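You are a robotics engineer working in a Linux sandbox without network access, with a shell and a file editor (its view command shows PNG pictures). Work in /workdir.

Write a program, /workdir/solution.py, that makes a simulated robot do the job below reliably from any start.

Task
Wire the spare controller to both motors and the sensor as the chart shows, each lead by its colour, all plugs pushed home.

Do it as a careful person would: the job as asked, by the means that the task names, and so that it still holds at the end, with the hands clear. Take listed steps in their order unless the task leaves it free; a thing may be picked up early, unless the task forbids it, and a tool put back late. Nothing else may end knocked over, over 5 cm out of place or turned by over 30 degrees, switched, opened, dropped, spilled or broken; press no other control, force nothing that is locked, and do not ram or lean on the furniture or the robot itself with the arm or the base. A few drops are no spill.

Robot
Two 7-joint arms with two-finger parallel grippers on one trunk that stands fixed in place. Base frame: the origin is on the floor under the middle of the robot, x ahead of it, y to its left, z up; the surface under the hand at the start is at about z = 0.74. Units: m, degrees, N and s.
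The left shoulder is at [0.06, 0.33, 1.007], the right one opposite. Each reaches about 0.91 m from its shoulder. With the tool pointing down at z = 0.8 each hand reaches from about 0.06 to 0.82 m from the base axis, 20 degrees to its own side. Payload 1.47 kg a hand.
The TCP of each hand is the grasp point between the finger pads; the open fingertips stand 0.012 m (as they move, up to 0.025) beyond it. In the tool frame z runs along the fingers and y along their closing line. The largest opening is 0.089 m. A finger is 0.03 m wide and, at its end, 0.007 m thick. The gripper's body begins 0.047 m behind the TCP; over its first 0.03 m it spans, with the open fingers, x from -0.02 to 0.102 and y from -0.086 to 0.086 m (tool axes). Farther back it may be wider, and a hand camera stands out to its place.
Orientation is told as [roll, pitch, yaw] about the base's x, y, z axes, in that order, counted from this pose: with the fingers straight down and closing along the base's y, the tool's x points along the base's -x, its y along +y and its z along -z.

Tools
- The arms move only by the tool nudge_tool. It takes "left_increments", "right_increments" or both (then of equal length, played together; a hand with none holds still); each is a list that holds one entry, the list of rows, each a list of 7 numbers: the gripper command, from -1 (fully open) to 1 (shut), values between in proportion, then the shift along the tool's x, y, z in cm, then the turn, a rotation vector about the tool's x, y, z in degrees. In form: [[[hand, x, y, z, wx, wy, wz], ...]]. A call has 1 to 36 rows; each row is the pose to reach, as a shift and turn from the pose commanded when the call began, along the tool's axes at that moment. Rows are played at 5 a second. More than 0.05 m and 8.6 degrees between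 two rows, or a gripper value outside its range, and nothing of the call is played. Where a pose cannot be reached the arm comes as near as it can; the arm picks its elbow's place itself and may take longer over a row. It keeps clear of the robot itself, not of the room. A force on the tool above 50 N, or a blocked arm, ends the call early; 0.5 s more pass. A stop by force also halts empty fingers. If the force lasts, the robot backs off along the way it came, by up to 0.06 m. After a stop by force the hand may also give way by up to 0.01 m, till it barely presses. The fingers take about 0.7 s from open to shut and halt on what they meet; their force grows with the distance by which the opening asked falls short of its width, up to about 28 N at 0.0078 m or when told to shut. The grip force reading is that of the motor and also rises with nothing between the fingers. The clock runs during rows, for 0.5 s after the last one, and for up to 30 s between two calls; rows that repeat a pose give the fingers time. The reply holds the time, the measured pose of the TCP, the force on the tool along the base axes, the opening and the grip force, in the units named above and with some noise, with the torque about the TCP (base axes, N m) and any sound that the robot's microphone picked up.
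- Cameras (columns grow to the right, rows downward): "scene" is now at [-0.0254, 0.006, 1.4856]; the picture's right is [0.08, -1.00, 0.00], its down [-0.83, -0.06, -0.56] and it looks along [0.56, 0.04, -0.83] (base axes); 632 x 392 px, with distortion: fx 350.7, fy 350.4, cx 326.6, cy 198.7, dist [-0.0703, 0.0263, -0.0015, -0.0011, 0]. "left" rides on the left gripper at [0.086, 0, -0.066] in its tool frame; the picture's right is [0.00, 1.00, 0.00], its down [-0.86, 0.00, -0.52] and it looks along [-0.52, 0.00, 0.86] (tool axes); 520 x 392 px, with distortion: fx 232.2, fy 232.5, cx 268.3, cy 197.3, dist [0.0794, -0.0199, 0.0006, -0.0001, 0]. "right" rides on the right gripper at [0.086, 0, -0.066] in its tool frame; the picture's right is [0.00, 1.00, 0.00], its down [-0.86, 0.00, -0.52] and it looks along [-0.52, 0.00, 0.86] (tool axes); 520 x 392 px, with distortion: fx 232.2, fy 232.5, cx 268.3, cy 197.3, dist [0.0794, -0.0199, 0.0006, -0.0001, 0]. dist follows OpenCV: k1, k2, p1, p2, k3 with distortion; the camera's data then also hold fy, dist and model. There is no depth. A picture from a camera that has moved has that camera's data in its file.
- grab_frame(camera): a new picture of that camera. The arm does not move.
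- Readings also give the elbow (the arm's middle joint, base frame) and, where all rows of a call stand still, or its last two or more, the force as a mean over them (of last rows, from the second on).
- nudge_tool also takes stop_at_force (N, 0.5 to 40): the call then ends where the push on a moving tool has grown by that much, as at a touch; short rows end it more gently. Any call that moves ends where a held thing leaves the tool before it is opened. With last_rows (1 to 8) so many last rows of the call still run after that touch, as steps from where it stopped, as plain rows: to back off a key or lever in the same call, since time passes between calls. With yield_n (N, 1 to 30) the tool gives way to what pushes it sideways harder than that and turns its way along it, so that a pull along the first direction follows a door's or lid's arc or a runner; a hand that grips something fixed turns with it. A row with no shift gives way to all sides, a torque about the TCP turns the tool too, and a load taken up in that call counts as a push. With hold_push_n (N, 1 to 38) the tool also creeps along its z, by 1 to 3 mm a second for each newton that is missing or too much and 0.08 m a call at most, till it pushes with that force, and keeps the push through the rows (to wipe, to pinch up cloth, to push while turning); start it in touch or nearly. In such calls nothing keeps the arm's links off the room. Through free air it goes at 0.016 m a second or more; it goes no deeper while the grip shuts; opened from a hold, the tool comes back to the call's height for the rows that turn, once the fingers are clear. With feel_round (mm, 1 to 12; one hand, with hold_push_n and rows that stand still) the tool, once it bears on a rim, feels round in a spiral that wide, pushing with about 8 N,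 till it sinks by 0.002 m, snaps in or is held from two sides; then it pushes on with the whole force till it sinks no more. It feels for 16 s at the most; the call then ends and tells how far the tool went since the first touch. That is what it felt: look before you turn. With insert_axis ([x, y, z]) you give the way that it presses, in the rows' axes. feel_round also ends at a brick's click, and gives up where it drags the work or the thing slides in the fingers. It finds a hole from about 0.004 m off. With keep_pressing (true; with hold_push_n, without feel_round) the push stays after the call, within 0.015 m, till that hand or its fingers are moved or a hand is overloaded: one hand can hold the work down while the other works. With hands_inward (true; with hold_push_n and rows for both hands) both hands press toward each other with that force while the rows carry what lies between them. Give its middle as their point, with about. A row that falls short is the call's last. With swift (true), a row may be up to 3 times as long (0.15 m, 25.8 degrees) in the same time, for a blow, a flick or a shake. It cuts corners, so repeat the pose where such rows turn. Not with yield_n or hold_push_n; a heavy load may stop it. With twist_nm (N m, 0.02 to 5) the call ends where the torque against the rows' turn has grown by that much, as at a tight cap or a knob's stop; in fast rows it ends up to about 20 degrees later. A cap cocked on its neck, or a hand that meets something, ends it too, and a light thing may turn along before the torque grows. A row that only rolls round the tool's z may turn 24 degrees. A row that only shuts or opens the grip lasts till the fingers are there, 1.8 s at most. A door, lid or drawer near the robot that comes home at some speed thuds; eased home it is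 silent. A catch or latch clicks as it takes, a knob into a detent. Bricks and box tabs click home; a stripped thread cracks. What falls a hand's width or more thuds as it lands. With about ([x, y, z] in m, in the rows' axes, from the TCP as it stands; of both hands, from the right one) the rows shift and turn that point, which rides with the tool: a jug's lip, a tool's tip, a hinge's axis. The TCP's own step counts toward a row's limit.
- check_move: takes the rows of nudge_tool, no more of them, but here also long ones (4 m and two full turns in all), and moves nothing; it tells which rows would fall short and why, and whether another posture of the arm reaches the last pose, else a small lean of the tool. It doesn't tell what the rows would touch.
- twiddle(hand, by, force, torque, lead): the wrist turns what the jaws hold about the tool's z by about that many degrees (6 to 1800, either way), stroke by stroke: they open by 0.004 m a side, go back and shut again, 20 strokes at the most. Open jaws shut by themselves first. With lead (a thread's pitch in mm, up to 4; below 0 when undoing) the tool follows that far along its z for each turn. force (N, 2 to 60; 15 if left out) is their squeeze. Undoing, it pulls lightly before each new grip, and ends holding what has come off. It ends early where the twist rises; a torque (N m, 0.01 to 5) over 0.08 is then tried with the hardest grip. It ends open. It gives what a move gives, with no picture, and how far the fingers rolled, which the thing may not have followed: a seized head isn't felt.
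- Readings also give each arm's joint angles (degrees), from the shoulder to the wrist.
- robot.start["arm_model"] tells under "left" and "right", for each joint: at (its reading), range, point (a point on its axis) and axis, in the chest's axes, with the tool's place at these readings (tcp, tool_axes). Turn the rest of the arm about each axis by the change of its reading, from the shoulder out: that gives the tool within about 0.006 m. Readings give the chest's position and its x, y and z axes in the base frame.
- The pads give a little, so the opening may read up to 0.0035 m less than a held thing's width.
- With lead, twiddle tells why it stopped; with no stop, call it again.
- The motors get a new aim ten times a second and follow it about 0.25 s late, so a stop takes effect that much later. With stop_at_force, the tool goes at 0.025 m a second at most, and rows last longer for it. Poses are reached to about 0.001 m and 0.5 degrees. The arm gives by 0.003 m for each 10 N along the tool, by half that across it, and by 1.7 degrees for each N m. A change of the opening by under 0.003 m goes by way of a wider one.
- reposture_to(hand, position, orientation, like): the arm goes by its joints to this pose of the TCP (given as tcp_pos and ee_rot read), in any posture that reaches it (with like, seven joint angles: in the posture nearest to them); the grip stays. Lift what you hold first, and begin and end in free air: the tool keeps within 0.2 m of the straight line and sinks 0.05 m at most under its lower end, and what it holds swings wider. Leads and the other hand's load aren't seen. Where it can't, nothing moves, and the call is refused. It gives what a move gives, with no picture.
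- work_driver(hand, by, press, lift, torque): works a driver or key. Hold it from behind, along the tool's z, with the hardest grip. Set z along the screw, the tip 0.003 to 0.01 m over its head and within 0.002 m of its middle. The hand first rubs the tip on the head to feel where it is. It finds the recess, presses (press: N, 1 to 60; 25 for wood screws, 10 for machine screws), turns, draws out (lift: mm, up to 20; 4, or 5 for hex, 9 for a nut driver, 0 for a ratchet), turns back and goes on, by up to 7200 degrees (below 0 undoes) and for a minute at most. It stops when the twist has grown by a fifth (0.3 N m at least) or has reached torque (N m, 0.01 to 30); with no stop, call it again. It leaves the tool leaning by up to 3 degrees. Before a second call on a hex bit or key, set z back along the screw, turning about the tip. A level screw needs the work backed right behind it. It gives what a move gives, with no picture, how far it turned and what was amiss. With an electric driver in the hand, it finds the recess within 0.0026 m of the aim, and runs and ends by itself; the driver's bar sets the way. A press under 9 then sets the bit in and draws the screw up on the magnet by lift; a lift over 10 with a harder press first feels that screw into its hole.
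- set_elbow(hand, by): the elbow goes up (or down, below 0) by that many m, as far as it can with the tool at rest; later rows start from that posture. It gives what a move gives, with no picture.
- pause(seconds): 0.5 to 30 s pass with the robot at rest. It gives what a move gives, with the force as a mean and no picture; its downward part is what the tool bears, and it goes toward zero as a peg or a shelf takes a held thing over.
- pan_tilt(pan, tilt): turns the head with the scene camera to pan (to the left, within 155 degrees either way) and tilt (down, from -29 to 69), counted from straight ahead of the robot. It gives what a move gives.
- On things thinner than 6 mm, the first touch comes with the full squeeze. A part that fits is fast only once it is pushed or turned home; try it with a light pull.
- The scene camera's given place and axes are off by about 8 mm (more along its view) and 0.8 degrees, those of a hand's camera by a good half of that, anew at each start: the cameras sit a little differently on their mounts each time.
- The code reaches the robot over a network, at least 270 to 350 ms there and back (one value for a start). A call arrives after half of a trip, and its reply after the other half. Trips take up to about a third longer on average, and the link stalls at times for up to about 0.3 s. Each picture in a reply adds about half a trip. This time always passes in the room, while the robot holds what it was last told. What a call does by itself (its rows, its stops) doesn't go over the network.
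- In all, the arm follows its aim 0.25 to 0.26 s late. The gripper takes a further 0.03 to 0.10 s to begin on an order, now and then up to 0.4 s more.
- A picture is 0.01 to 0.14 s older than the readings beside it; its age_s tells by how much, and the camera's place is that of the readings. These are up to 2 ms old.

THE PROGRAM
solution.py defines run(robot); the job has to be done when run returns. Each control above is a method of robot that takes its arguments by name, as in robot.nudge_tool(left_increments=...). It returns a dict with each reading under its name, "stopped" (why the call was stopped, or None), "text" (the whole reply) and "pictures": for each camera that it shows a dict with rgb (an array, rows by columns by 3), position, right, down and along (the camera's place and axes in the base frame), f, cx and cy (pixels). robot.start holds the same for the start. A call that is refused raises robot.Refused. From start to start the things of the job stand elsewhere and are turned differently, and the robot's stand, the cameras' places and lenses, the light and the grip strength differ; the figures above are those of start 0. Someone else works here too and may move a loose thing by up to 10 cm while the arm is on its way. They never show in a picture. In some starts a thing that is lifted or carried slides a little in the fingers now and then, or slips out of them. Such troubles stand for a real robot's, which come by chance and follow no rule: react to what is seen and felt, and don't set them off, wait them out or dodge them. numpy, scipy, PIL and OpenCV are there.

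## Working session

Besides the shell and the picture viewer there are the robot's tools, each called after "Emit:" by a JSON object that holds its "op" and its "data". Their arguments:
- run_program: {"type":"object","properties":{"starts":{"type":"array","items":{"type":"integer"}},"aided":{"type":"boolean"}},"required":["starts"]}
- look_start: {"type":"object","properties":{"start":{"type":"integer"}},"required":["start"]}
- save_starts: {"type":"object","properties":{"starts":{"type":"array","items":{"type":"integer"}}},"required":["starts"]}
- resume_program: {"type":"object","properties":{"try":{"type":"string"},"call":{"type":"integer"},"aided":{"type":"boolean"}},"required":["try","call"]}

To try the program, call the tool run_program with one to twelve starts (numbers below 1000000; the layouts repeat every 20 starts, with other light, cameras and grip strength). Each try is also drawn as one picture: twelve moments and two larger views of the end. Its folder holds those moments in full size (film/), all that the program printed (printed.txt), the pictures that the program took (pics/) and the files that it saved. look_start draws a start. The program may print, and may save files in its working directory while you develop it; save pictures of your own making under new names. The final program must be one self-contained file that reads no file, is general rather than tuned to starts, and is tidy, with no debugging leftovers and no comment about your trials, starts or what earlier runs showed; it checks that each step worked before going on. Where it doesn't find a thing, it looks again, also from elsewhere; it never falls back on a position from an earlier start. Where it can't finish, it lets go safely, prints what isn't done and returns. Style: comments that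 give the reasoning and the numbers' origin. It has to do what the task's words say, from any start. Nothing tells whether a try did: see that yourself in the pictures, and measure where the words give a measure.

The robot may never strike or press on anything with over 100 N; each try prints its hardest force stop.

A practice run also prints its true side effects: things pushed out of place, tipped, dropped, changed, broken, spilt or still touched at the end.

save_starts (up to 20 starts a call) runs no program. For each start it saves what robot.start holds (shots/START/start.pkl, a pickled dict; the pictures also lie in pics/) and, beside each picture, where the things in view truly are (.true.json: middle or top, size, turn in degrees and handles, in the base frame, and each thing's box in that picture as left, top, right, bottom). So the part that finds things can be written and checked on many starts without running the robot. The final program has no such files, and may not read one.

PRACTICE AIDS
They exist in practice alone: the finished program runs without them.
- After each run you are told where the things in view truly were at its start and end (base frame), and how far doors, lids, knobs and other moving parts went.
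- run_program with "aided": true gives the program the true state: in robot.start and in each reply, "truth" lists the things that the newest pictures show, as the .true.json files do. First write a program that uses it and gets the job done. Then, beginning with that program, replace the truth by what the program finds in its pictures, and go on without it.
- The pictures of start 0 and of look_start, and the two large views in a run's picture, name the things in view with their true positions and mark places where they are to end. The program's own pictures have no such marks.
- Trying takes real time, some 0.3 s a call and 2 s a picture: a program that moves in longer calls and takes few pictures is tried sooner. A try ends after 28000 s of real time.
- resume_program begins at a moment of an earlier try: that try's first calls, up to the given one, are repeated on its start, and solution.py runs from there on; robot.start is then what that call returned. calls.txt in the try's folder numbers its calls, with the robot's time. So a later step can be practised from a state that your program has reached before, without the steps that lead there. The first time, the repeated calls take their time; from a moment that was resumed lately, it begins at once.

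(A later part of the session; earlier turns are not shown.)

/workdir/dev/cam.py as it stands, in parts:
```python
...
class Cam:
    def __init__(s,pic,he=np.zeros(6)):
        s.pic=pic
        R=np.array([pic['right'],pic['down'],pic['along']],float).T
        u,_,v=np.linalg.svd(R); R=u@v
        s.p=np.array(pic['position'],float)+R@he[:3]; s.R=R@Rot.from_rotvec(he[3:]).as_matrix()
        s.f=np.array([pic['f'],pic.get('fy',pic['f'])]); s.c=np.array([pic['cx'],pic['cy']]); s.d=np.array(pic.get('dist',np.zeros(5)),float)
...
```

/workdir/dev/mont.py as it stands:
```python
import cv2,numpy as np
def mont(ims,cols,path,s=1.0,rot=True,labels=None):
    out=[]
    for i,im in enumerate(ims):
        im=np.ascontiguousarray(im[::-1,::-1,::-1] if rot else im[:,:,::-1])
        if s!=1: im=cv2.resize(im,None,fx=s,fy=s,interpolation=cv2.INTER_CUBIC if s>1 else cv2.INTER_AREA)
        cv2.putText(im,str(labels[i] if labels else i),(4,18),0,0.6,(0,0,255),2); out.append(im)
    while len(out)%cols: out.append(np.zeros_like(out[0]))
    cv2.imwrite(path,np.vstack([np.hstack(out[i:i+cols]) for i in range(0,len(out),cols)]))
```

View /workdir/pics/a.png

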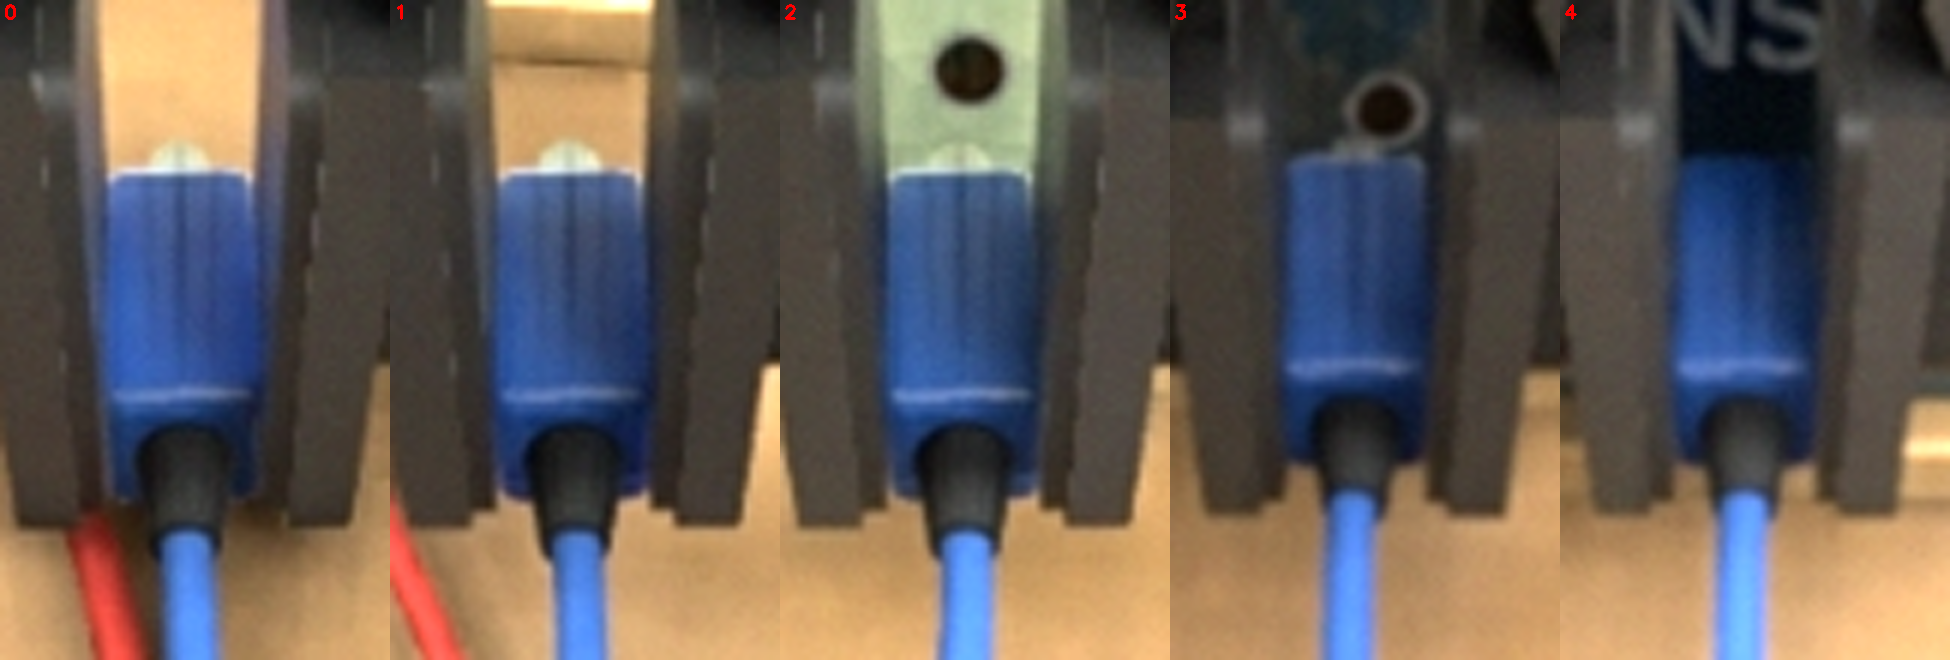

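```bash
mkdir -p /workdir/src && cd /workdir/src && cat > a_head.py <<'EOF'
"""Wire the controller to the two motors and the sensor as the wiring chart shows.

1. The head camera finds the test board and reads the chart.
2. Both hand cameras look at the sockets from several sides.  That fixes the board
   and each camera's place on its hand to a fraction of a millimetre.
3. The leads are surveyed from above.  A lead is carried by both plugs, one in each
   hand, so that no loose end is dragged through the others.  A lead that lies on
   the next one, or where the next one's loop will fall, is first laid aside.
4. Each plug is felt into its socket, pushed home and tried with a light pull.
   The survey is repeated after every step and every mishap, till all six are home.

Lengths are in m, angles in degrees, forces in N.  Once the board is found, places
are in the board frame: origin on the table under the middle of the controller's
front, x into that front, y to the left, z up.  A hand's frame sits at its TCP and
has these same axes when the fingers point down and close along y.  A plug's frame
sits in the middle of its body, with x along the pin.
"""
import itertools

import cv2
import numpy as np
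from scipy import ndimage, optimize, sparse
from scipy.sparse import csgraph
from scipy.spatial import cKDTree
from scipy.spatial.distance import cdist
from scipy.spatial.transform import Rotation

# The parts' own sizes, triangulated from hand-camera pictures.
DEVICES = ("WINCH", "CATCH", "SENSOR")  # left to right; on the chart, top to bottom
PORTS = ("port 1", "port 2", "port 3", "port 4")
SOCKET_Y = dict(zip(DEVICES + PORTS, (0.155, -0.140, -0.220, 0.057, 0.019, -0.019, -0.057)))
SOCKET_Z = 0.037
HOLE_RADIUS, RING_RADIUS = 0.0029, 0.0037
CONTROLLER_SPAN = (-0.0835, 0.0835)
DEVICE_SPANS = ((0.121, 0.189), (-0.169, -0.111), (-0.249, -0.191))
PLATE_TOP, BOX_TOP, BOX_DEPTH = 0.012, 0.064, 0.070
BOARD_SOLIDS = np.array([  # lowest and highest corner of the plate, the boxes, the motors
    [[-0.008, -0.257, 0], [0.078, 0.197, PLATE_TOP]],
    [[0, -0.249, 0], [BOX_DEPTH, 0.189, BOX_TOP]],
    [[0.025, -0.249, 0], [0.065, 0.195, 0.097]]])
BODY_HALF = np.array([0.014, 0.0065, 0.0065])  # a plug's body, with rounded edges
BODY_ROUNDING = 0.0015
PIN_TIP, BOOT_END = 0.024, -0.022  # along the plug
CABLE_LENGTH, CABLE_RADIUS = 0.278, 0.002  # from boot to boot
COLOURS = ("red", "yellow", "blue")

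# The chart's print, from the middle of the sheet's foot: y to the left, h up the sheet.
CHART_LEAN = 26
CHART_LABEL_H = (0.223, 0.155, 0.085)
CHART_PORT_H = (0.202, 0.161, 0.119, 0.077)
CHART_PORT_Y = -0.103

# The robot, from its description.
TABLE_Z = 0.74  # only a first guess; the sockets' height corrects it
SIDES = {"left": 1, "right": -1}
SHOULDER_X, SHOULDER_Y = 0.06, 0.33
HAND_TO_TOOL = np.array([-1.0, 1.0, -1.0])  # the tool's x and z point the other way
FULL_OPENING = 0.089
FINGER_TIP, FINGER_HALF_WIDTH, FINGER_THICKNESS = 0.025, 0.015, 0.007


class Mishap(Exception):
    """A step did not go as planned: let go, look again and plan anew."""


# ------------------------------------------------------------------------- geometry

class Pose:
    """A rigid frame; a @ b chains two, and pose(points) carries points out of it."""

    def __init__(self, p=(0, 0, 0), rot=np.eye(3)):
        self.p, self.rot = np.array(p, float), rot

    @classmethod
    def of(cls, x=0, y=0, z=0, yaw=0, pitch=0, roll=0):
        turn = Rotation.from_euler("ZYX", [yaw, pitch, roll], degrees=True)
        return cls((x, y, z), turn.as_matrix())

    def __matmul__(self, other):
        return Pose(self(other.p), self.rot @ other.rot)

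    def __call__(self, points):
        return np.asarray(points, float) @ self.rot.T + self.p

    def inverse(self):
        return Pose(-self.rot.T @ self.p, self.rot.T)

    def shifted(self, x=0, y=0, z=0):
        return Pose(self.p + (x, y, z), self.rot)

    def numbers(self):
        """x, y, z, yaw, pitch, roll, as Pose.of takes them."""
        return np.r_[self.p, Rotation.from_matrix(self.rot).as_euler("ZYX", degrees=True)]

    @property
    def yaw(self):
        return np.degrees(np.arctan2(self.rot[1, 0], self.rot[0, 0]))

    @property
    def turn(self):
        return Rotation.from_matrix(self.rot).as_rotvec(degrees=True)


def lattice(x, y, z):
    """All combinations of the coordinates, as points; single values add no dimension."""
    return np.squeeze(np.stack(np.meshgrid(x, y, z, indexing="ij"), -1))


def socket_point(name):
    return np.array([0, SOCKET_Y[name], SOCKET_Z])


def seat(name, gap=0.0):
    """The pose of a plug in that socket, with this gap between its body and the box."""
    return Pose(socket_point(name)).shifted(x=-BODY_HALF[0] - gap)


EOF
cat > b_view.py <<'EOF'
# ------------------------------------------------------------------------- pictures

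class View:
    """One picture, with its camera's pose in the frame that points are given in."""

    def __init__(self, picture, frame=Pose(), mount=Pose()):
        axes = np.array([picture["right"], picture["down"], picture["along"]], float).T
        self.told = Pose(picture["position"], Rotation.from_matrix(axes).as_matrix())
        self.place(frame, mount)
        self.focal = np.array([picture["f"], picture.get("fy", picture["f"])])
        self.centre = np.array([picture["cx"], picture["cy"]])
        self.dist = picture.get("dist", np.zeros(5))
        self.rgb = np.asarray(picture["rgb"], np.float32)
        self.unhidden = np.ones(self.rgb.shape[:2], np.float32)
        # Log ratios do not change with shade; the 6 grey levels calm the grain in black.
        red, green, blue = np.moveaxis(np.log(self.rgb + 6), -1, 0)
        self.light = np.log(self.rgb.mean(-1) + 6)
        self.red_green, self.green_blue = red - green, green - blue
        self._weigh_colours()

    def place(self, frame, mount):
        self.pose = frame.inverse() @ self.told @ mount

    def _weigh_colours(self):
        """tint: 0 on the wood, 1 on a lead; part: how much of a pixel a lead covers.

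        Colours count from the wood's, which cancels the camera's cast.  The divisors
        are the leads' own distances from the wood.  Grey has a blue tint of 0.4.
        """
        wood = (abs(self.red_green - 0.27) < 0.17) & (abs(self.green_blue - 0.36) < 0.22)
        if wood.mean() < 0.02:
            wood[:] = True
        a = self.red_green - np.median(self.red_green[wood])
        b = self.green_blue - np.median(self.green_blue[wood])
        self.shade = np.exp(self.light - np.median(self.light[wood]))
        self.wood = (np.hypot(a, b) < 0.17).astype(np.float32)
        self.tint = {"red": (a - b / 2) / 0.78, "yellow": b / 0.76, "blue": -(a + b) / 1.43}
        ramps = {"red": (0.2, 0.5), "yellow": (0.25, 0.6), "blue": (0.42, 0.66)}
        self.part = {colour: np.clip((self.tint[colour] - low) / (high - low), 0, 1)
                     for colour, (low, high) in ramps.items()}

    def project(self, points):
        q = (np.asarray(points, float) - self.pose.p) @ self.pose.rot
        depth = np.maximum(q[..., 2], 1e-3)
        x, y = np.clip(q[..., 0] / depth, -9, 9), np.clip(q[..., 1] / depth, -9, 9)
        k1, k2, p1, p2, k3 = self.dist
        r = np.minimum(x * x + y * y, 2.5)  # the lens model folds back far outside the picture
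        k = 1 + r * (k1 + r * (k2 + r * k3))
        bent = [x * k + 2 * p1 * x * y + p2 * (r + 2 * x * x),
                y * k + 2 * p2 * x * y + p1 * (r + 2 * y * y)]
        return np.stack(bent, -1) * self.focal + self.centre

    def sample(self, layer, points, outside=0.0, order=1):
        """The values of a picture-sized layer where these points appear."""
        pixels = self.project(points)
        return ndimage.map_coordinates(layer, [pixels[..., 1], pixels[..., 0]],
                                       order=order, cval=outside)

    def shows(self, points):
        return self.sample(self.unhidden, np.atleast_2d(points)).min() > 0.99

    def hide(self, points):
        """Mark what lies behind the convex solid with these corners as not seen."""
        outline = cv2.convexHull(np.round(self.project(points)).astype(np.int32))
        cv2.fillConvexPoly(self.unhidden, outline, 0.0)


def correlation(samples, expected):
    a = samples - samples.mean(-1, keepdims=True)
    b = expected - expected.mean()
    return a @ b / (np.linalg.norm(a, axis=-1) * np.linalg.norm(b) + 1e-9)


def match_model(view, model, layers, guesses, step):
    """Where a thing stands on the table: its pose and the score, 1 for a perfect match.

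    model holds points on the thing and what each layer should read there.  guesses are
    rows of x, y, z, yaw, about step apart; the best ones are refined by hill climbing.
    """
    points, expected = model

    def scores(poses, pictures, stride=1):
        x, y, z = points[::stride].T
        cos, sin = np.cos(np.radians(poses[:, 3:])), np.sin(np.radians(poses[:, 3:]))
        placed = np.stack([x * cos - y * sin, x * sin + y * cos, z + 0 * cos], -1)
        placed += poses[:, None, :3]
        return np.mean([correlation(view.sample(layer, placed, layer.mean()), want[::stride])
                        for layer, want in zip(pictures, expected)], 0)

    blur = 0.5 * step * view.focal[0] / np.linalg.norm(guesses[:, :3].mean(0) - view.pose.p)
    blurred = [cv2.GaussianBlur(layer, (0, 0), blur) for layer in layers]
    rough = np.concatenate([scores(batch, blurred, len(points) // 150)
                            for batch in np.array_split(guesses, len(guesses) // 2000 + 1)])
    moves = np.array(list(itertools.product((0, -1, 1), (0, -1, 1), (0,), (0, -1, 1))))
    found = []
    for pose in guesses[np.argsort(-rough)[:3]]:
        size = step / 2
        while size > step / 40:
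            near = pose + moves * size * (1, 1, 0, 300)  # 300 degrees a metre, 0.2 m out
            score = scores(near, layers)
            pose = near[score.argmax()]
            size /= 1 if score.argmax() else 2
        found.append((Pose.of(*pose), score.max()))
    return max(found, key=lambda match: match[1])


def shuffled(points, *expected):
    """A model in mixed order, so that every n-th point is a fair sample of it."""
    order = np.random.default_rng(0).permutation(len(points))
    return points[order], [np.asarray(values, float)[order] for values in expected]


# -------------------------------------------------------------- the board and the chart

def board_model():
    """The boxes' tops and fronts and the wood round them: log brightness and log(R/G)."""
    def span(low, high):
        return np.arange(low + 0.002, high, 0.005)

    top, front = span(0, BOX_DEPTH), span(PLATE_TOP, BOX_TOP)
    patches = [(lattice(top, span(*CONTROLLER_SPAN), BOX_TOP), 0.7, -0.1),
               (lattice(0, span(*CONTROLLER_SPAN), front), 0.2, -0.1),
               (lattice(span(-0.03, 0), span(-0.27, 0.21), PLATE_TOP), 0, 0.27),
               (lattice(top, span(-0.28, -0.252), BOX_TOP), 0, 0.27),
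               (lattice(top, span(0.2, 0.22), BOX_TOP), 0, 0.27)]
    patches += [(lattice(top, span(*gap), BOX_TOP), -0.2, 0.27)
                for gap in ((0.085, 0.1), (-0.097, -0.085))]
    for limits in DEVICE_SPANS:  # without the white names and what stands on top
        patches += [(lattice(span(0.016, 0.03), span(*limits), BOX_TOP), -0.5, -0.15),
                    (lattice(0, span(*limits), span(PLATE_TOP, 0.048)), -0.8, -0.05)]
    rows = np.array([(*point, light, red_green) for points, light, red_green in patches
                     for point in points.reshape(-1, 3)])
    return shuffled(rows[:, :3], rows[:, 3], rows[:, 4])


def find_board(view, guesses, step):
    pose, score = match_model(view, board_model(), (view.light, view.red_green), guesses, step)
    log("board", pose.numbers(), score)
    return pose if score > 0.6 else None


def guess_grid(x, y, z, yaw):
    return np.array(list(itertools.product(x, y, [z], yaw)), float)


def on_chart(y, h):
    lean = np.radians(CHART_LEAN)
    y, h = np.meshgrid(y, h, indexing="ij")
    return np.stack([h * np.sin(lean), y, h * np.cos(lean)], -1), y, h


def chart_model():
    """The dark labels and the green panel with its dots: log brightness and greenness."""
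    points, y, h = on_chart(np.arange(-0.2, 0.205, 0.006), np.arange(0.02, 0.268, 0.006))
    label = (abs(y - 0.145) < 0.05) & (abs(h[..., None] - CHART_LABEL_H).min(-1) < 0.023)
    panel = (abs(y + 0.126) < 0.058) & (abs(h - 0.151) < 0.1)
    dot = np.hypot(y - CHART_PORT_Y, abs(h[..., None] - CHART_PORT_H).min(-1)) < 0.01
    return shuffled(points.reshape(-1, 3), (-0.8 * label - 0.25 * panel - dot).ravel(),
                    (0.4 * label + panel - 0.6 * dot).ravel())


def read_chart(view):
    """{colour: (left socket, right socket)}, or None where the picture leaves a doubt."""
    greenness = np.clip(np.minimum(view.green_blue, 0.35) - view.red_green, -0.2, 0.6)
    guesses = guess_grid(np.arange(0.04, 0.34, 0.015), np.arange(-0.3, 0.3, 0.015), 0,
                         np.arange(-40, 41, 8))
    chart, score = match_model(view, chart_model(), (view.light, greenness), guesses, 0.015)

    def line_at(colour, y_from, y_to, heights):
        """At which of these heights a level line of that colour runs, if plainly at one."""
        strength = []
        for h in heights:
            strip = on_chart(np.linspace(y_from, y_to, 8), h + np.arange(-0.018, 0.0181, 0.002))[0]
            tint = view.sample(view.tint[colour], chart(strip))
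            strength.append(np.median(tint[:, 3:-3].max(1) - np.median(tint, 1)))
        second, best = np.sort(strength)[-2:]
        log("  line", colour, np.array(strength))
        return int(np.argmax(strength)) if best > max(0.1, 2 * second) else None

    log("chart", chart.numbers(), score)
    if score < 0.5:
        return None
    # Each line leaves its label level, and runs level again just before the panel.
    rows = [line_at(colour, 0.045, 0.085, CHART_LABEL_H) for colour in COLOURS]
    ports = [line_at(colour, -0.045, -0.085, CHART_PORT_H) for colour in COLOURS]
    if None in rows + ports or len(set(rows)) < 3 or len(set(ports)) < 3:
        return None
    return {colour: tuple(sorted((DEVICES[row], PORTS[port]), key=SOCKET_Y.get, reverse=True))
            for colour, row, port in zip(COLOURS, rows, ports)}


def find_socket(view, name, within):
    """The pixel of a socket's middle, sought that far round its expected place, or None."""
    cell, half = 0.0002, 25
    point = socket_point(name)
    rim = point + lattice(0, (-0.005, 0.005), (-0.005, 0.005)).reshape(-1, 3)
    sight = point - view.pose.p
    if not view.shows(rim) or sight[0] < 0.45 * np.linalg.norm(sight):  # hidden, or too aslant
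        return None
    reach = int(within / cell)
    steps = np.arange(-half - reach, half + reach + 1) * cell
    front = view.sample(view.rgb.mean(-1), point + lattice(0, steps, steps))
    radius = np.hypot(*np.meshgrid(steps[reach:-reach], steps[reach:-reach]))
    # A black hole in a steel ring, which is as bright as the controller's paint.
    paint = 1.0 if name in PORTS else 0.4
    pattern = np.select([radius < HOLE_RADIUS, radius < RING_RADIUS], [0.0, 1.0], paint)
    blur = 0.9 * np.linalg.norm(sight) / view.focal[0] / cell  # about a pixel
    pattern = cv2.GaussianBlur(pattern.astype(np.float32), (0, 0), blur)
    match = cv2.matchTemplate(front, pattern, cv2.TM_CCOEFF_NORMED)
    i, j = np.unravel_index(match.argmax(), match.shape)
    if match[i, j] < 0.75 or max(abs(i - reach), abs(j - reach)) == reach:
        return None
    return view.project(point + (0, (i - reach) * cell, (j - reach) * cell))


def adjust(sightings, board, mounts):
    """The board's pose and the cameras' mount errors that best explain the sockets seen.

    sightings holds (side, view, points, pixels).  Also gives the median miss in pixels.
    """
    def unpack(v):
        return Pose.of(*v[:4]), {"left": Pose.of(*v[4:10]), "right": Pose.of(*v[10:])}

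    def misses(v):
        frame, mount = unpack(v)
        for side, view, _, _ in sightings:
            view.place(frame, mount[side])
        return np.concatenate([view.project(points) - pixels
                               for _, view, points, pixels in sightings]).ravel()

    # What is known beforehand: the board roughly, the mounts to 5 mm and half a degree.
    spread = np.array([0.03, 0.03, 0.003, 5] + 2 * ([0.005] * 3 + [0.5] * 3))
    first = np.r_[board.numbers()[:4], mounts["left"].numbers(), mounts["right"].numbers()]
    prior = np.r_[first[:2], TABLE_Z, first[3], np.zeros(12)]
    best = optimize.least_squares(lambda v: np.r_[misses(v) / 0.3, (v - prior) / spread],
                                  first, x_scale=spread, loss="soft_l1").x
    return (*unpack(best), np.median(abs(misses(best))))


EOF
cat > ../dev/log.py <<'EOF'
def log(*a):
    with np.printoptions(precision=4,suppress=True,linewidth=200):
        print('#',*[f'{x:.4g}' if isinstance(x,(float,np.floating)) else x for x in a])


EOF
cd ../dev; cat ../src/a_head.py log.py ../src/b_view.py > core.py; cat > t5.py <<'EOF'
from core import *; import core, pickle, time
from mont import mont
L=[]
core.log=lambda *a:L.append(a)
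np.set_printoptions(precision=3,suppress=True,linewidth=200)
for i in range(20):
    d=pickle.load(open(f'../shots/{i}/start.pkl','rb'))['pictures']['scene']
    L.clear(); t=time.time()
    b=find_board(View(d),guess_grid(np.arange(0.3,0.8,0.015),np.arange(-0.4,0.4,0.015),TABLE_Z,np.arange(-40,41,8)),0.015)
    t1=time.time()
    w=read_chart(View(d,b)) if b else None
    print(i,L[0][1][[0,1,3]],'%.2f'%L[0][2],L[1][1][[0,1,3]] if b else '','%.2f'%L[1][2] if b else '',w is not None and list(w.values())==[('port 1','CATCH'),('WINCH','port 3'),('port 4','SENSOR')], w is None,'%.1f %.1f'%(t1-t,time.time()-t1), np.array([np.sort(l[2])[-2:] for l in L[2:]]).ravel().round(2))
EOF
python3 t5.py
```

```text
0 [0.562 0.035 0.703] 0.95 [ 0.154 -0.063  1.531] 0.64 True False 0.7 0.5 [0.01 0.74 0.07 0.8  0.02 0.42 0.02 0.76 0.03 0.73 0.03 0.39]
1 [0.462 0.038 0.281] 0.94 [  0.224   0.035 -33.813] 0.50 False True 0.6 0.5 []
2 [0.562 0.052 0.703] 0.94 [ 0.162 -0.103  8.859] 0.66 True False 0.6 0.5 [0.02 0.74 0.08 0.81 0.03 0.4  0.01 0.76 0.05 0.67 0.03 0.38]
3 [ 0.465  0.032 -0.422] 0.94 [  0.189   0.025 -18.797] 0.62 True False 0.6 0.5 [0.01 0.62 0.05 0.78 0.05 0.34 0.02 0.84 0.09 0.72 0.02 0.39]
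4 [0.517 0.077 0.703] 0.94 [ 0.186 -0.117 15.297] 0.44 False True 0.7 0.5 []
5 [ 0.522  0.08  -0.562] 0.93 [ 0.182 -0.073 12.922] 0.65 True False 0.7 0.5 [0.01 0.72 0.08 0.77 0.03 0.37 0.02 0.7  0.05 0.53 0.05 0.35]
6 [ 0.517 -0.04  -0.281] 0.92 [  0.149  -0.124 -14.453] 0.70 True False 0.6 0.5 [0.02 0.8  0.09 0.81 0.03 0.53 0.02 0.79 0.09 0.59 0.04 0.47]
7 [0.568 0.087 0.   ] 0.93 [ 0.152 -0.022  0.141] 0.78 True False 0.6 0.5 [0.01 0.73 0.05 0.73 0.02 0.38 0.02 0.8  0.03 0.72 0.03 0.45]
8 [ 0.478  0.141 -0.422] 0.94 [ 0.19  -0.055  3.953] 0.62 True False 0.6 0.6 [0.02 0.81 0.06 0.84 0.02 0.47 0.02 0.86 0.05 0.77 0.03 0.45]
9 [ 0.473 -0.08   0.281] 0.93 [ 0.136 -0.127 -8.703] 0.71 True False 0.7 0.5 [0.02 0.87 0.03 0.89 0.02 0.48 0.04 0.95 0.03 0.8  0.02 0.5 ]
10 [ 0.466  0.039 -0.141] 0.93 [ 0.176 -0.099 10.531] 0.61 True False 0.7 0.5 [0.02 0.8  0.1  0.81 0.03 0.46 0.02 0.79 0.09 0.64 0.05 0.41]
11 [ 0.513  0.032 -1.531] 0.93 [ 0.183 -0.037  1.969] 0.60 True False 0.7 0.5 [0.02 0.93 0.1  1.04 0.04 0.53 0.02 0.9  0.08 0.88 0.02 0.56]
12 [ 0.463 -0.025  0.422] 0.95 [ 0.153 -0.091  4.094] 0.54 True False 0.6 0.6 [0.02 0.85 0.06 0.81 0.02 0.42 0.01 0.94 0.02 0.81 0.02 0.42]
13 [ 0.552 -0.017  0.   ] 0.93 [ 0.173 -0.044  4.375] 0.72 True False 0.6 0.5 [0.02 0.57 0.08 0.6  0.02 0.29 0.03 0.63 0.05 0.51 0.05 0.35]
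14 [0.477 0.034 0.   ] 0.94 [ 0.154 -0.059  7.312] 0.75 True False 0.6 0.5 [0.01 0.78 0.11 0.74 0.03 0.45 0.02 0.82 0.07 0.68 0.04 0.47]
15 [ 0.508 -0.014  0.   ] 0.93 [0.166 0.008 9.25 ] 0.56 False True 0.7 0.5 [0.02 0.04 0.05 0.45 0.01 0.37 0.02 0.85 0.09 0.73 0.04 0.5 ]
16 [0.518 0.078 0.281] 0.93 [ 0.157 -0.03  10.406] 0.64 True False 0.7 0.5 [0.02 0.51 0.08 0.63 0.03 0.24 0.03 0.66 0.07 0.48 0.04 0.27]
17 [0.491 0.046 0.281] 0.93 [ 0.195 -0.042 15.578] 0.74 True False 0.7 0.5 [0.02 0.82 0.06 0.87 0.02 0.44 0.03 0.91 0.03 0.78 0.03 0.45]
18 [ 0.51  -0.018  0.141] 0.94 [ 0.155 -0.061 -2.797] 0.57 True False 0.6 0.6 [0.02 0.74 0.07 0.73 0.03 0.49 0.04 0.75 0.07 0.57 0.04 0.38]
19 [0.56  0.014 0.   ] 0.94 [  0.166  -0.017 -14.734] 0.75 True False 0.7 0.6 [0.02 0.6  0.08 0.69 0.02 0.33 0.03 0.67 0.06 0.6  0.04 0.35]
```

```bash
cd /workdir/src && cat > c_leads.py <<'EOF'
# ------------------------------------------------------------------ plugs and cables

class Plug:
    """A plug as last seen; socket names the socket that it sticks in, if any."""

    def __init__(self, colour, pose, socket=None):
        self.colour, self.pose, self.socket = colour, pose, socket

    @property
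    def boot(self):
        return self.pose((BOOT_END, 0, 0))


class Lead:
    """A lead as last seen: its plugs from left to right, and its cable's run."""

    def __init__(self, plugs, view):
        self.colour = plugs[0].colour
        self.plugs = sorted(plugs, key=lambda plug: -plug.pose.p[1])
        self.loose = [plug for plug in self.plugs if not plug.socket]
        self.cable, self.shown = trace_cable(view, *self.plugs)

    def lies_on(self, other):
        """Where two cables cross, the upper one interrupts the colour of the lower."""
        close = cdist(self.cable, other.cable) < 0.005
        places, count = ndimage.label(close, np.ones((3, 3)))
        for place in range(1, count + 1):
            mine, theirs = np.nonzero(places == place)
            if other.shown[theirs].min() < min(0.5, self.shown[mine].min()):
                return True
        return False


def body_corners(pose, margin=0.0):
    return pose(lattice((-1, 1), (-1, 1), (-1, 1)).reshape(-1, 3) * (BODY_HALF + margin))


def body_cover(view, pose, pixels, bleed=0.0):
    """How much of each pixel the body of a plug at that pose would cover."""
    corners = view.project(body_corners(pose, -BODY_ROUNDING))
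    hull = corners[cv2.convexHull(corners.astype(np.float32), returnPoints=False).ravel()]
    edges = np.roll(hull, -1, 0) - hull
    offsets = pixels[:, None] - hull
    along = np.clip((offsets * edges).sum(-1) / ((edges ** 2).sum(-1) + 1e-9), 0, 1)
    distance = np.linalg.norm(offsets - along[..., None] * edges, axis=-1).min(1)
    side = edges[:, 0] * offsets[..., 1] - edges[:, 1] * offsets[..., 0]
    distance[(side > 0).all(1) | (side < 0).all(1)] *= -1
    depth = max((pose.p - view.pose.p) @ view.pose.rot[:, 2], 0.02)
    rounding = BODY_ROUNDING * view.focal[0] / depth
    return 0.5 - 0.5 * np.tanh(distance - rounding - bleed)


def patch_round(view, pose, colour):
    """The pixels round a plug, their part of its colour, and how far each one counts."""
    corners = view.project(body_corners(pose, 0.006))
    size = view.unhidden.shape[::-1]
    low, high = (np.clip(corner, 0, size).astype(int) for corner in (corners.min(0), corners.max(0)))
    columns, rows = (a.ravel() for a in np.mgrid[low[0]:high[0], low[1]:high[1]])
    part = view.part[colour][rows, columns]
    # What is black (a boot) or of another lead's colour may be hiding the body.
    others = sum(view.part[other][rows, columns] for other in COLOURS if other != colour)
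    black = (view.shade[rows, columns] < 0.5) & (view.wood[rows, columns] == 0)
    weight = np.where((part < 0.5) & (black | (others > 0.5)), 0.3, 1.0)
    return np.c_[columns, rows].astype(float), part, weight * view.unhidden[rows, columns]


def fit_plug(views, colour, guess, spread):
    """Fit a plug's outline to the pictures: its pose, and the overlap (1 is perfect).

    spread tells how far x, y, z, yaw, pitch and roll may well be from the guess.
    """
    views = [view for view in views if view.shows(guess.p)]
    if not views:
        return guess, 0.0
    patches = [patch_round(view, guess, colour) for view in views]
    part, weight = (np.concatenate([patch[i] for patch in patches]) for i in (1, 2))
    first = guess.numbers()

    def cover(v):  # the seventh unknown: how far the colour bleeds, in pixels
        pose = Pose.of(*(first + v[:6] * spread))
        return np.concatenate([body_cover(view, pose, patch[0], 0.2 * v[6])
                               for view, patch in zip(views, patches)])

    best = optimize.least_squares(lambda v: np.r_[weight * (cover(v) - part), v], np.zeros(7),
                                  ftol=1e-4, max_nfev=30).x
    drawn = cover(best)
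    overlap = weight @ np.minimum(drawn, part) / (weight @ drawn + 1e-6)
    spill = weight @ (part * (drawn < 0.1)) / (weight @ (drawn < 0.1) + 1e-6)
    return Pose.of(*(first + best[:6] * spread)), overlap - spill


def pin_forward(views, colour, pose):
    """The same body, turned end for end if the black boot and the cable are at its front."""
    def tail(frame):
        boot = frame(lattice((-0.018, -0.0195, -0.021), (-0.001, 0.001), 0.002))
        cable = frame(lattice((-0.027, -0.03, -0.033), np.linspace(-0.004, 0.004, 9), -0.001))
        return sum(view.sample(view.part[colour], cable).max(1).mean()
                   - 2 * view.sample(view.shade, boot, 1.0).mean()
                   for view in views if view.shows(pose.p))

    return max((pose, pose @ Pose.of(yaw=180)), key=tail)


MAP_CELL = 0.002


def table_map(view, z):
    """Points on the table that this view may show: from the board to past the near edge."""
    y = np.round(view.pose.p[1], 2) + np.arange(-0.36, 0.36, MAP_CELL)
    return lattice(np.arange(-0.33, 0.0, MAP_CELL), y, z)


def plug_candidates(view, colour):
    """(score, pose) of each patch of that colour which has a plug's size."""
    points = table_map(view, BODY_HALF[2])
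    plan = view.sample(view.part[colour] * view.unhidden, points)
    steps = np.arange(-12, 13) * MAP_CELL
    yaws, responses = np.arange(-90, 90, 15), []
    for yaw in yaws:
        beyond = (abs(Pose.of(yaw=-yaw)(lattice(steps, steps, 0))) - BODY_HALF).max(-1)
        inside, around = beyond < 0, (beyond > 0.004) & (beyond < 0.009)
        responses.append(cv2.filter2D(plan, -1, inside / inside.sum() - around / around.sum()))
    best, turn = np.max(responses, 0), np.argmax(responses, 0)
    peaks = (best > 0.55) & (best == ndimage.maximum_filter(best, 7))
    return [(best[i, j], Pose.of(*points[i, j], yaws[turn[i, j]])) for i, j in np.argwhere(peaks)]


def find_plugs(views, colour, sockets):
    """The plugs of that colour, two at most: in their sockets, or loose on the table."""
    plugs = []
    for name in sockets:
        pose, overlap = fit_plug(views, colour, seat(name, 0.002), (0.004, 3e-4, 3e-4, 1, 1, 15))
        log("  seat", name, pose.numbers(), overlap)
        if overlap > 0.65 and np.linalg.norm(pose.p[1:] - socket_point(name)[1:]) < 0.003 \
                and pose.p[0] > -PIN_TIP:
            plugs.append(Plug(colour, pose, name))
    candidates = [found for view in views for found in plug_candidates(view, colour)]
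    for _, guess in sorted(candidates, key=lambda found: -found[0])[:16]:
        if len(plugs) == 2:
            break
        if any(body_cover(view, plug.pose, view.project([guess.p]))[0] > 0.1
               for plug in plugs for view in views):
            continue
        pose, overlap = fit_plug(views, colour, guess, (0.01, 0.01, 0.003, 30, 2, 2))
        log("  loose", colour, pose.numbers(), overlap)
        if overlap > 0.55 and all(np.linalg.norm(pose.p - plug.pose.p) > 0.011 for plug in plugs):
            plugs.append(Plug(colour, pin_forward(views, colour, pose)))
    return plugs


def trace_cable(view, one, other):
    """The cheapest path through the lead's colour from boot to boot.

    Gives its points on the table, and how well the colour shows at each (1 as a rule).
    """
    points = table_map(view, CABLE_RADIUS)
    lit = np.clip(view.shade / 0.25 - 1.4, 0, 1)  # the dark floor and fingers are bluish too
    colour = np.maximum(np.clip(view.tint[one.colour], 0, 1) * lit, view.part[one.colour])
    plan = view.sample(colour, points).ravel()
    cost = 1 / (0.08 + plan) ** 2
    cells = np.arange(plan.size).reshape(points.shape[:2])
    links = [(cells[1:], cells[:-1], 1), (cells[:, 1:], cells[:, :-1], 1),
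             (cells[1:, 1:], cells[:-1, :-1], 2 ** 0.5), (cells[1:, :-1], cells[:-1, 1:], 2 ** 0.5)]
    graph = sum(sparse.csr_matrix(((cost[a] + cost[b]).ravel() * length, (a.ravel(), b.ravel())),
                                  (plan.size, plan.size)) for a, b, length in links)
    points = points.reshape(-1, 3)
    start, end = cdist(view.project([one.boot, other.boot]), view.project(points)).argmin(1)
    before = csgraph.dijkstra(graph, False, start, return_predecessors=True)[1]
    path = [end]
    while path[-1] != start:
        path.append(before[path[-1]])
    path.reverse()
    return points[path], plan[path] / (np.median(plan[path]) + 1e-6)


def held_marks(view, colour, grip):
    """Where a held plug shows between the fingers, or None; view is in the hand's frame.

    Gives three edges along the plug (the body's front, the boot's root, the boot's end)
    as angles of sight in radians, and the y of the body's middle.
    """
    sight = (grip.p - view.pose.p) * (1, 0, 1)
    upward = np.cross(sight, (0, 1, 0)) / np.linalg.norm(sight)
    t, y = np.arange(0.035, -0.04, -0.0001), np.arange(-0.012, 0.0121, 0.0002)
    line = grip.p + t[:, None] * upward
    part = view.sample(view.part[colour], line[:, None] + y[:, None] * (0, 1, 0))
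    runs, count = ndimage.label(part[:, abs(y) < 0.005].mean(1) > 0.6)
    sizes = np.bincount(runs, minlength=2)[1:]
    if count == 0 or sizes.max() < 100:  # less than 10 mm of it
        return None
    body = np.flatnonzero(runs == 1 + sizes.argmax())
    middle = part[:, abs(y) < 0.0012].mean(1) > 0.5
    inner = body[len(body) // 2]
    root = inner + np.argmin(middle[inner:])
    end = root + np.argmax(middle[root:])
    across = part[body[10]:inner].mean(0)
    rays = line[[body[0], root, end]] - view.pose.p
    return np.arctan2(rays[:, 2], rays[:, 0]), grip.p[1] + across @ y / across.sum()


EOF
cat > d_rig.py <<'EOF'
# ------------------------------------------------------------------------ the robot

OPENING = 0.024  # 5 mm of air a side, and room beside a plug in the next port
# A plug in the hand: the body stands 7 mm out of the fingers, so that they stay off the
# box, and the fingertips end 1.5 mm above the table.
GRIP = Pose((FINGER_HALF_WIDTH + 0.007 - BODY_HALF[0], 0, BODY_HALF[2] - 0.0015 - FINGER_TIP))
ROW_TURN, MOST_ROWS = 8.0, 36  # within nudge_tool's limits
FAST, CARRY, SLOW = 0.04, 0.02, 0.008  # per row


class Hand:
    def __init__(self, side):
        self.side, self.sign = side, SIDES[side]
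        self.opening = OPENING  # as commanded
        self.mount = Pose()  # the camera's true pose in its told one
        self.camera = None  # its told pose in the hand
        self.load = None  # the plug that it holds


class Rig:
    """The two arms and their cameras, in the board's frame once that is known."""

    def __init__(self, robot):
        self.robot, self.reply, self.frame = robot, robot.start, Pose()
        self.hands = self.left, self.right = Hand("left"), Hand("right")

    def other(self, hand):
        return self.right if hand is self.left else self.left

    def reading(self, hand, name):
        return self.reply[f"{hand.side}_{name}"]

    def pose(self, hand):
        in_base = Pose.of(*self.reading(hand, "tcp_pos"), *self.reading(hand, "ee_rot")[::-1])
        return self.frame.inverse() @ in_base

    def force(self, hand):
        force = self.reply.get(f"{hand.side}_mean force", self.reading(hand, "force"))
        return np.array(force) @ self.frame.rot

    def picture(self, camera):
        return self.robot.grab_frame(camera=camera)["pictures"][camera]

    def look(self, hand):
        view = View(self.picture(hand.side), self.frame, hand.mount)
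        pose = self.pose(hand)
        hand.camera = hand.camera or (self.frame @ pose).inverse() @ view.told
        inner = self.reading(hand, "grip_width") / 2
        finger = np.concatenate([  # its tip, its thicker shank, its knuckle
            lattice((-0.016, 0.016), (inner, inner + thickness), z).reshape(-1, 3)
            for thickness, z in ((0.008, -0.026), (0.013, -0.012), (0.026, 0.04))])
        for mirror in ((1, 1, 1), (1, -1, 1)):
            view.hide(pose(finger * mirror))
        return view

    def play(self, paths, **options):
        """One call: for each hand its rows, as poses counted from where it stands."""
        for hand, path in paths.items():
            grip = 1 - 2 * hand.opening / FULL_OPENING
            options[f"{hand.side}_increments"] = [[
                np.r_[grip, 100 * row.p * HAND_TO_TOOL, row.turn * HAND_TO_TOOL].tolist()
                for row in path]]
        self.reply = self.robot.nudge_tool(**options)
        return self.reply["stopped"]

    def move(self, routes, step=FAST, **options):
        """Take each hand through its poses, in step with the other; tells why it stopped."""
        def numbers(hand, pose):
            values = pose.numbers()  # each wrist has its long way round to its own side
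            values[3] = (values[3] - 80 * hand.sign + 180) % 360 - 180 + 80 * hand.sign
            return values

        corners = np.array([[numbers(hand, pose) for pose in [self.pose(hand), *route]]
                            for hand, route in routes.items()]).swapaxes(0, 1)
        rows = []
        for a, b in zip(corners, corners[1:]):
            shift, turn = (np.linalg.norm(part, axis=1).max() for part in np.hsplit(b - a, 2))
            count = int(max(shift / step, 1.2 * turn / ROW_TURN)) + 1
            rows += [a + (b - a) * (i + 1) / count for i in range(count)]
        rows.append(rows[-1])  # time to come to rest
        origin = corners[0]
        while rows:
            # A rotation vector cannot tell more than half a turn.
            batch = list(itertools.takewhile(lambda row: abs(row - origin)[:, 3].max() < 150,
                                             rows[:MOST_ROWS]))
            stopped = self.play({hand: [Pose.of(*origin[i]).inverse() @ Pose.of(*row[i])
                                        for row in batch]
                                 for i, hand in enumerate(routes)}, **options)
            if stopped:
                return stopped
            origin, rows = batch[-1], rows[len(batch):]
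        return None

    def miss(self, hand, goal):
        """How far a hand is off, counting a degree as a millimetre."""
        off = goal.inverse() @ self.pose(hand)
        return max(np.linalg.norm(off.p), 0.001 * np.linalg.norm(off.turn))

    def go(self, routes, step=FAST, within=0.006):
        """Move through free air, and correct till every hand is that near its last pose."""
        for _ in range(4):
            stopped = self.move(routes, step)
            if stopped:
                raise Mishap(stopped)
            routes = {hand: route[-1:] for hand, route in routes.items()
                      if self.miss(hand, route[-1]) > within}
            if not routes:
                return
        for hand, (goal,) in routes.items():
            if self.miss(hand, goal) > within + 0.002:
                raise Mishap(f"the {hand.side} hand does not reach its place")

    def set_fingers(self, hands, opening):
        for hand in hands:
            hand.opening = opening
        return self.play({hand: [Pose()] * 3 for hand in hands})


EOF
cat > f_job.py <<'EOF'
# -------------------------------------------------------------------------- the job

class Job(Rig):
    def __init__(self, robot):
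        super().__init__(robot)
        self.wiring = None

    def head_views(self):
        """Pictures from the head: as it stands, then turned to one side and the other."""
        yield self.picture("scene")
        for pan, tilt in ((0, 52), (-20, 55), (20, 55), (0, 42), (0, 65)):
            self.reply = self.robot.pan_tilt(pan=pan, tilt=tilt)
            yield self.picture("scene")

    def study(self):
        """Find the board and read the chart, with the hands drawn out of the line of sight."""
        self.go({hand: [Pose((0.33, 0.42 * hand.sign, TABLE_Z + 0.3))] for hand in self.hands})
        guesses = guess_grid(np.arange(0.3, 0.8, 0.015), np.arange(-0.4, 0.4, 0.015), TABLE_Z,
                             np.arange(-40, 41, 8))
        board = None
        for picture in self.head_views():
            board = board or find_board(View(picture), guesses, 0.015)
            self.wiring = board and read_chart(View(picture, board))
            if self.wiring:
                self.frame = board
                return
        raise Mishap("the chart cannot be read" if board else "the board is not to be seen")

    def calibrate(self):
        """Fix the board and both cameras' mounts from the sockets, seen from five sides."""
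        stands = ((-0.075, 0.15, 0, -12, 0), (-0.065, 0.09, 25, -20, -12), (-0.04, 0.085, 0, -35, 0),
                  (-0.065, 0.09, -25, -20, 12), (-0.04, 0.075, 0, 0, 0))
        sightings = []
        for x, z, *turn in stands:
            self.go({hand: [Pose.of(x, 0.115 * hand.sign - 0.02, z, *turn)] for hand in self.hands})
            for hand in self.hands:
                view = self.look(hand)
                if all(side != hand.side for side, *_ in sightings):
                    # The head's estimate may be 2 cm off, too much to tell the ports apart.
                    near = np.arange(-0.03, 0.031, 0.006)
                    board = find_board(view, guess_grid(near, near, 0, (-3, 0, 3)), 0.006)
                    if board is None:
                        continue
                    view.place(self.frame @ board, hand.mount)
                seen = {name: find_socket(view, name, 0.006) for name in SOCKET_Y}
                names = [name for name in seen if seen[name] is not None]
                log("sockets", hand.side, names)
                if len(names) > 1:
                    sightings.append((hand.side, view, [socket_point(name) for name in names],
                                      [seen[name] for name in names]))
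            if sightings:
                self.frame, mounts, miss = adjust(
                    sightings, self.frame, {hand.side: hand.mount for hand in self.hands})
                log("adjust", self.frame.numbers()[:4], mounts["left"].numbers(), mounts["right"].numbers(), miss)
                for hand in self.hands:
                    hand.mount = mounts[hand.side]
        sides = [side for side, *_ in sightings]
        if min(sides.count(side) for side in SIDES) < 4 or miss > 0.6:
            raise Mishap("the sockets do not show well enough")

    def survey(self):
        """All three leads, seen from above by both hands; from elsewhere if need be."""
        views = []
        for x, y in ((0, 0), (-0.03, -0.14), (0.03, 0.12)):
            # Pitched 20 degrees, a camera has the whole strip of table beside its fingers.
            self.go({hand: [Pose.of(x - 0.045, y + 0.1 * hand.sign - 0.04, 0.22, 0, 20)]
                     for hand in self.hands})
            views += [self.look(hand) for hand in self.hands]
            found = [find_plugs(views, colour, self.wiring[colour]) for colour in COLOURS]
            if all(len(plugs) == 2 for plugs in found):
                return [Lead(plugs, min(views, key=lambda view: np.linalg.norm(
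                    2 * view.pose.p - plugs[0].boot - plugs[1].boot))) for plugs in found]
        raise Mishap("not all plugs are to be seen")


EOF
cat > ../dev/wrap.py <<'EOF'


# ---- development wrapper
import pickle as _pk, time as _tm, traceback as _tb
_run = run
class _Rec:
    def __init__(s, r):
        s.r = r; s.Refused = r.Refused; s.start = r.start; s.calls = [('start', {}, r.start)]; s.tr = None
    def __getattr__(s, n):
        f = getattr(s.r, n)
        def g(**kw):
            o = f(**kw); s.calls.append((n, kw, o))
            line = f'{len(s.calls)-1} {n[:5]} ' + ' '.join(f'{k}={v}' for k, v in kw.items() if 'incre' not in k)
            if 'time_s' in o:
                line += f" t={o['time_s']}"
                for h in ('left', 'right'):
                    if h + '_increments' in kw:
                        line += f" {h[0].upper()}{o[h+'_tcp_pos']}{o[h+'_ee_rot']}F{o.get(h+'_mean force', o[h+'_force'])}w{o[h+'_grip_width']}".replace(', ', ' ')
                line += ' ' + '|'.join(l for l in o['text'].split('\n') if not l.startswith(('left_', 'right_', 'chest', 'head p', 'time', 'left joints', 'right joints', 'stops so')))
            if 'truth' in o:
                tr = [f"{t['name'][0]}{t['centre']}/{t['yaw']+90:.0f}/{t['tilt']}".replace(', ', ' ') for t in o['truth'] if 'plug' in t['name']]
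                new = [t for t in tr if t not in (s.tr or [])]; s.tr = tr
                if new: line += ' T:' + ' '.join(new)
            print(line)
            return o
        return g
def run(robot):
    r = _Rec(robot); t = _tm.time()
    try:
        _run(r)
    finally:
        out = []
        for n, kw, o in r.calls:
            o = dict(o); o['pictures'] = {c: {k: v for k, v in p.items() if k != 'rgb'} | {'png': cv2.imencode('.png', p['rgb'])[1]} for c, p in o.get('pictures', {}).items()}
            out.append((n, kw, o))
        _pk.dump(out, open('rec.pkl', 'wb'))
        print('real time %.0f' % (_tm.time() - t))
        print('\n' * 2500, end='')
EOF
cat > ../dev/exp1.py <<'EOF'
def run(robot):
    j=Job(robot); j.study(); print(j.wiring); j.calibrate(); leads=j.survey()
    for l in leads:
        for p in l.plugs: log('PLUG',l.colour,(j.frame@p.pose@Pose((0.001,0,0))).numbers())
        log('on',[o.colour for o in leads if o is not l and l.lies_on(o)],len(l.cable))
    # force profile with one plug
    l=[l for l in leads if l.colour=='red'][0]; p=l.plugs[0]; h=j.left
    g=Pose.of(*p.pose.p[:2],BODY_HALF[2],p.pose.yaw)@GRIP.inverse()
    j.go({h:[g@Pose.of(0.02,0,0.075,0,15)],j.right:[Pose((-0.13,-0.25,0.15))]}); v1=j.look(h)
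    j.go({h:[g.shifted(z=0.022)]},within=0.001); v2=j.look(h)
    for vs in ([v1],[v2],[v1,v2]):
        q,ov=fit_plug(vs,'red',Pose.of(*p.pose.p[:2],BODY_HALF[2],p.pose.yaw),(0.01,0.01,0.001,30,2,2)); log('near',(j.frame@q@Pose((0.001,0,0))).numbers(),ov)
    g=Pose.of(*q.p[:2],BODY_HALF[2],q.yaw)@GRIP.inverse()
    j.move({h:[g]},0.004,stop_at_force=4); j.set_fingers([h],0)
    grip=j.pose(h).inverse()@g@GRIP; grip=Pose(grip.p*(1,0,1)); log('grip',grip.p)
    def marks():
        v=j.look(h); v.pose=h.camera@h.mount; log('marks',held_marks(v,'red',grip),((j.frame@j.pose(h)).inverse()@v.told).p)
    marks()
    pre=seat('WINCH',0.013)@grip.inverse()
    j.go({h:[j.pose(h).shifted(z=0.035),pre.shifted(x=-0.02),pre]},CARRY,within=0.0005); marks()
    for k in range(22):
        j.play({h:[Pose((0.001,0,0))]*3})
        if j.force(h)[0]<-16: break
    marks()
    for k in range(22):
        j.play({h:[Pose((-0.001,0,0))]*3})
        if (j.pose(h)@grip).p[0]<-0.018: break
EOF
cat > ../dev/mk.sh <<'EOF'
#!/bin/bash
# usage: mk.sh [main file]
cd /workdir
cat src/a_head.py dev/log.py src/[b-f]_*.py > dev/core.py
cat dev/core.py ${1:-src/z_run.py} dev/wrap.py > solution.py
python3 -c "import ast;ast.parse(open('solution.py').read())"
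EOF
chmod +x ../dev/mk.sh; ../dev/mk.sh dev/exp1.py
```

```text
(no output)
```

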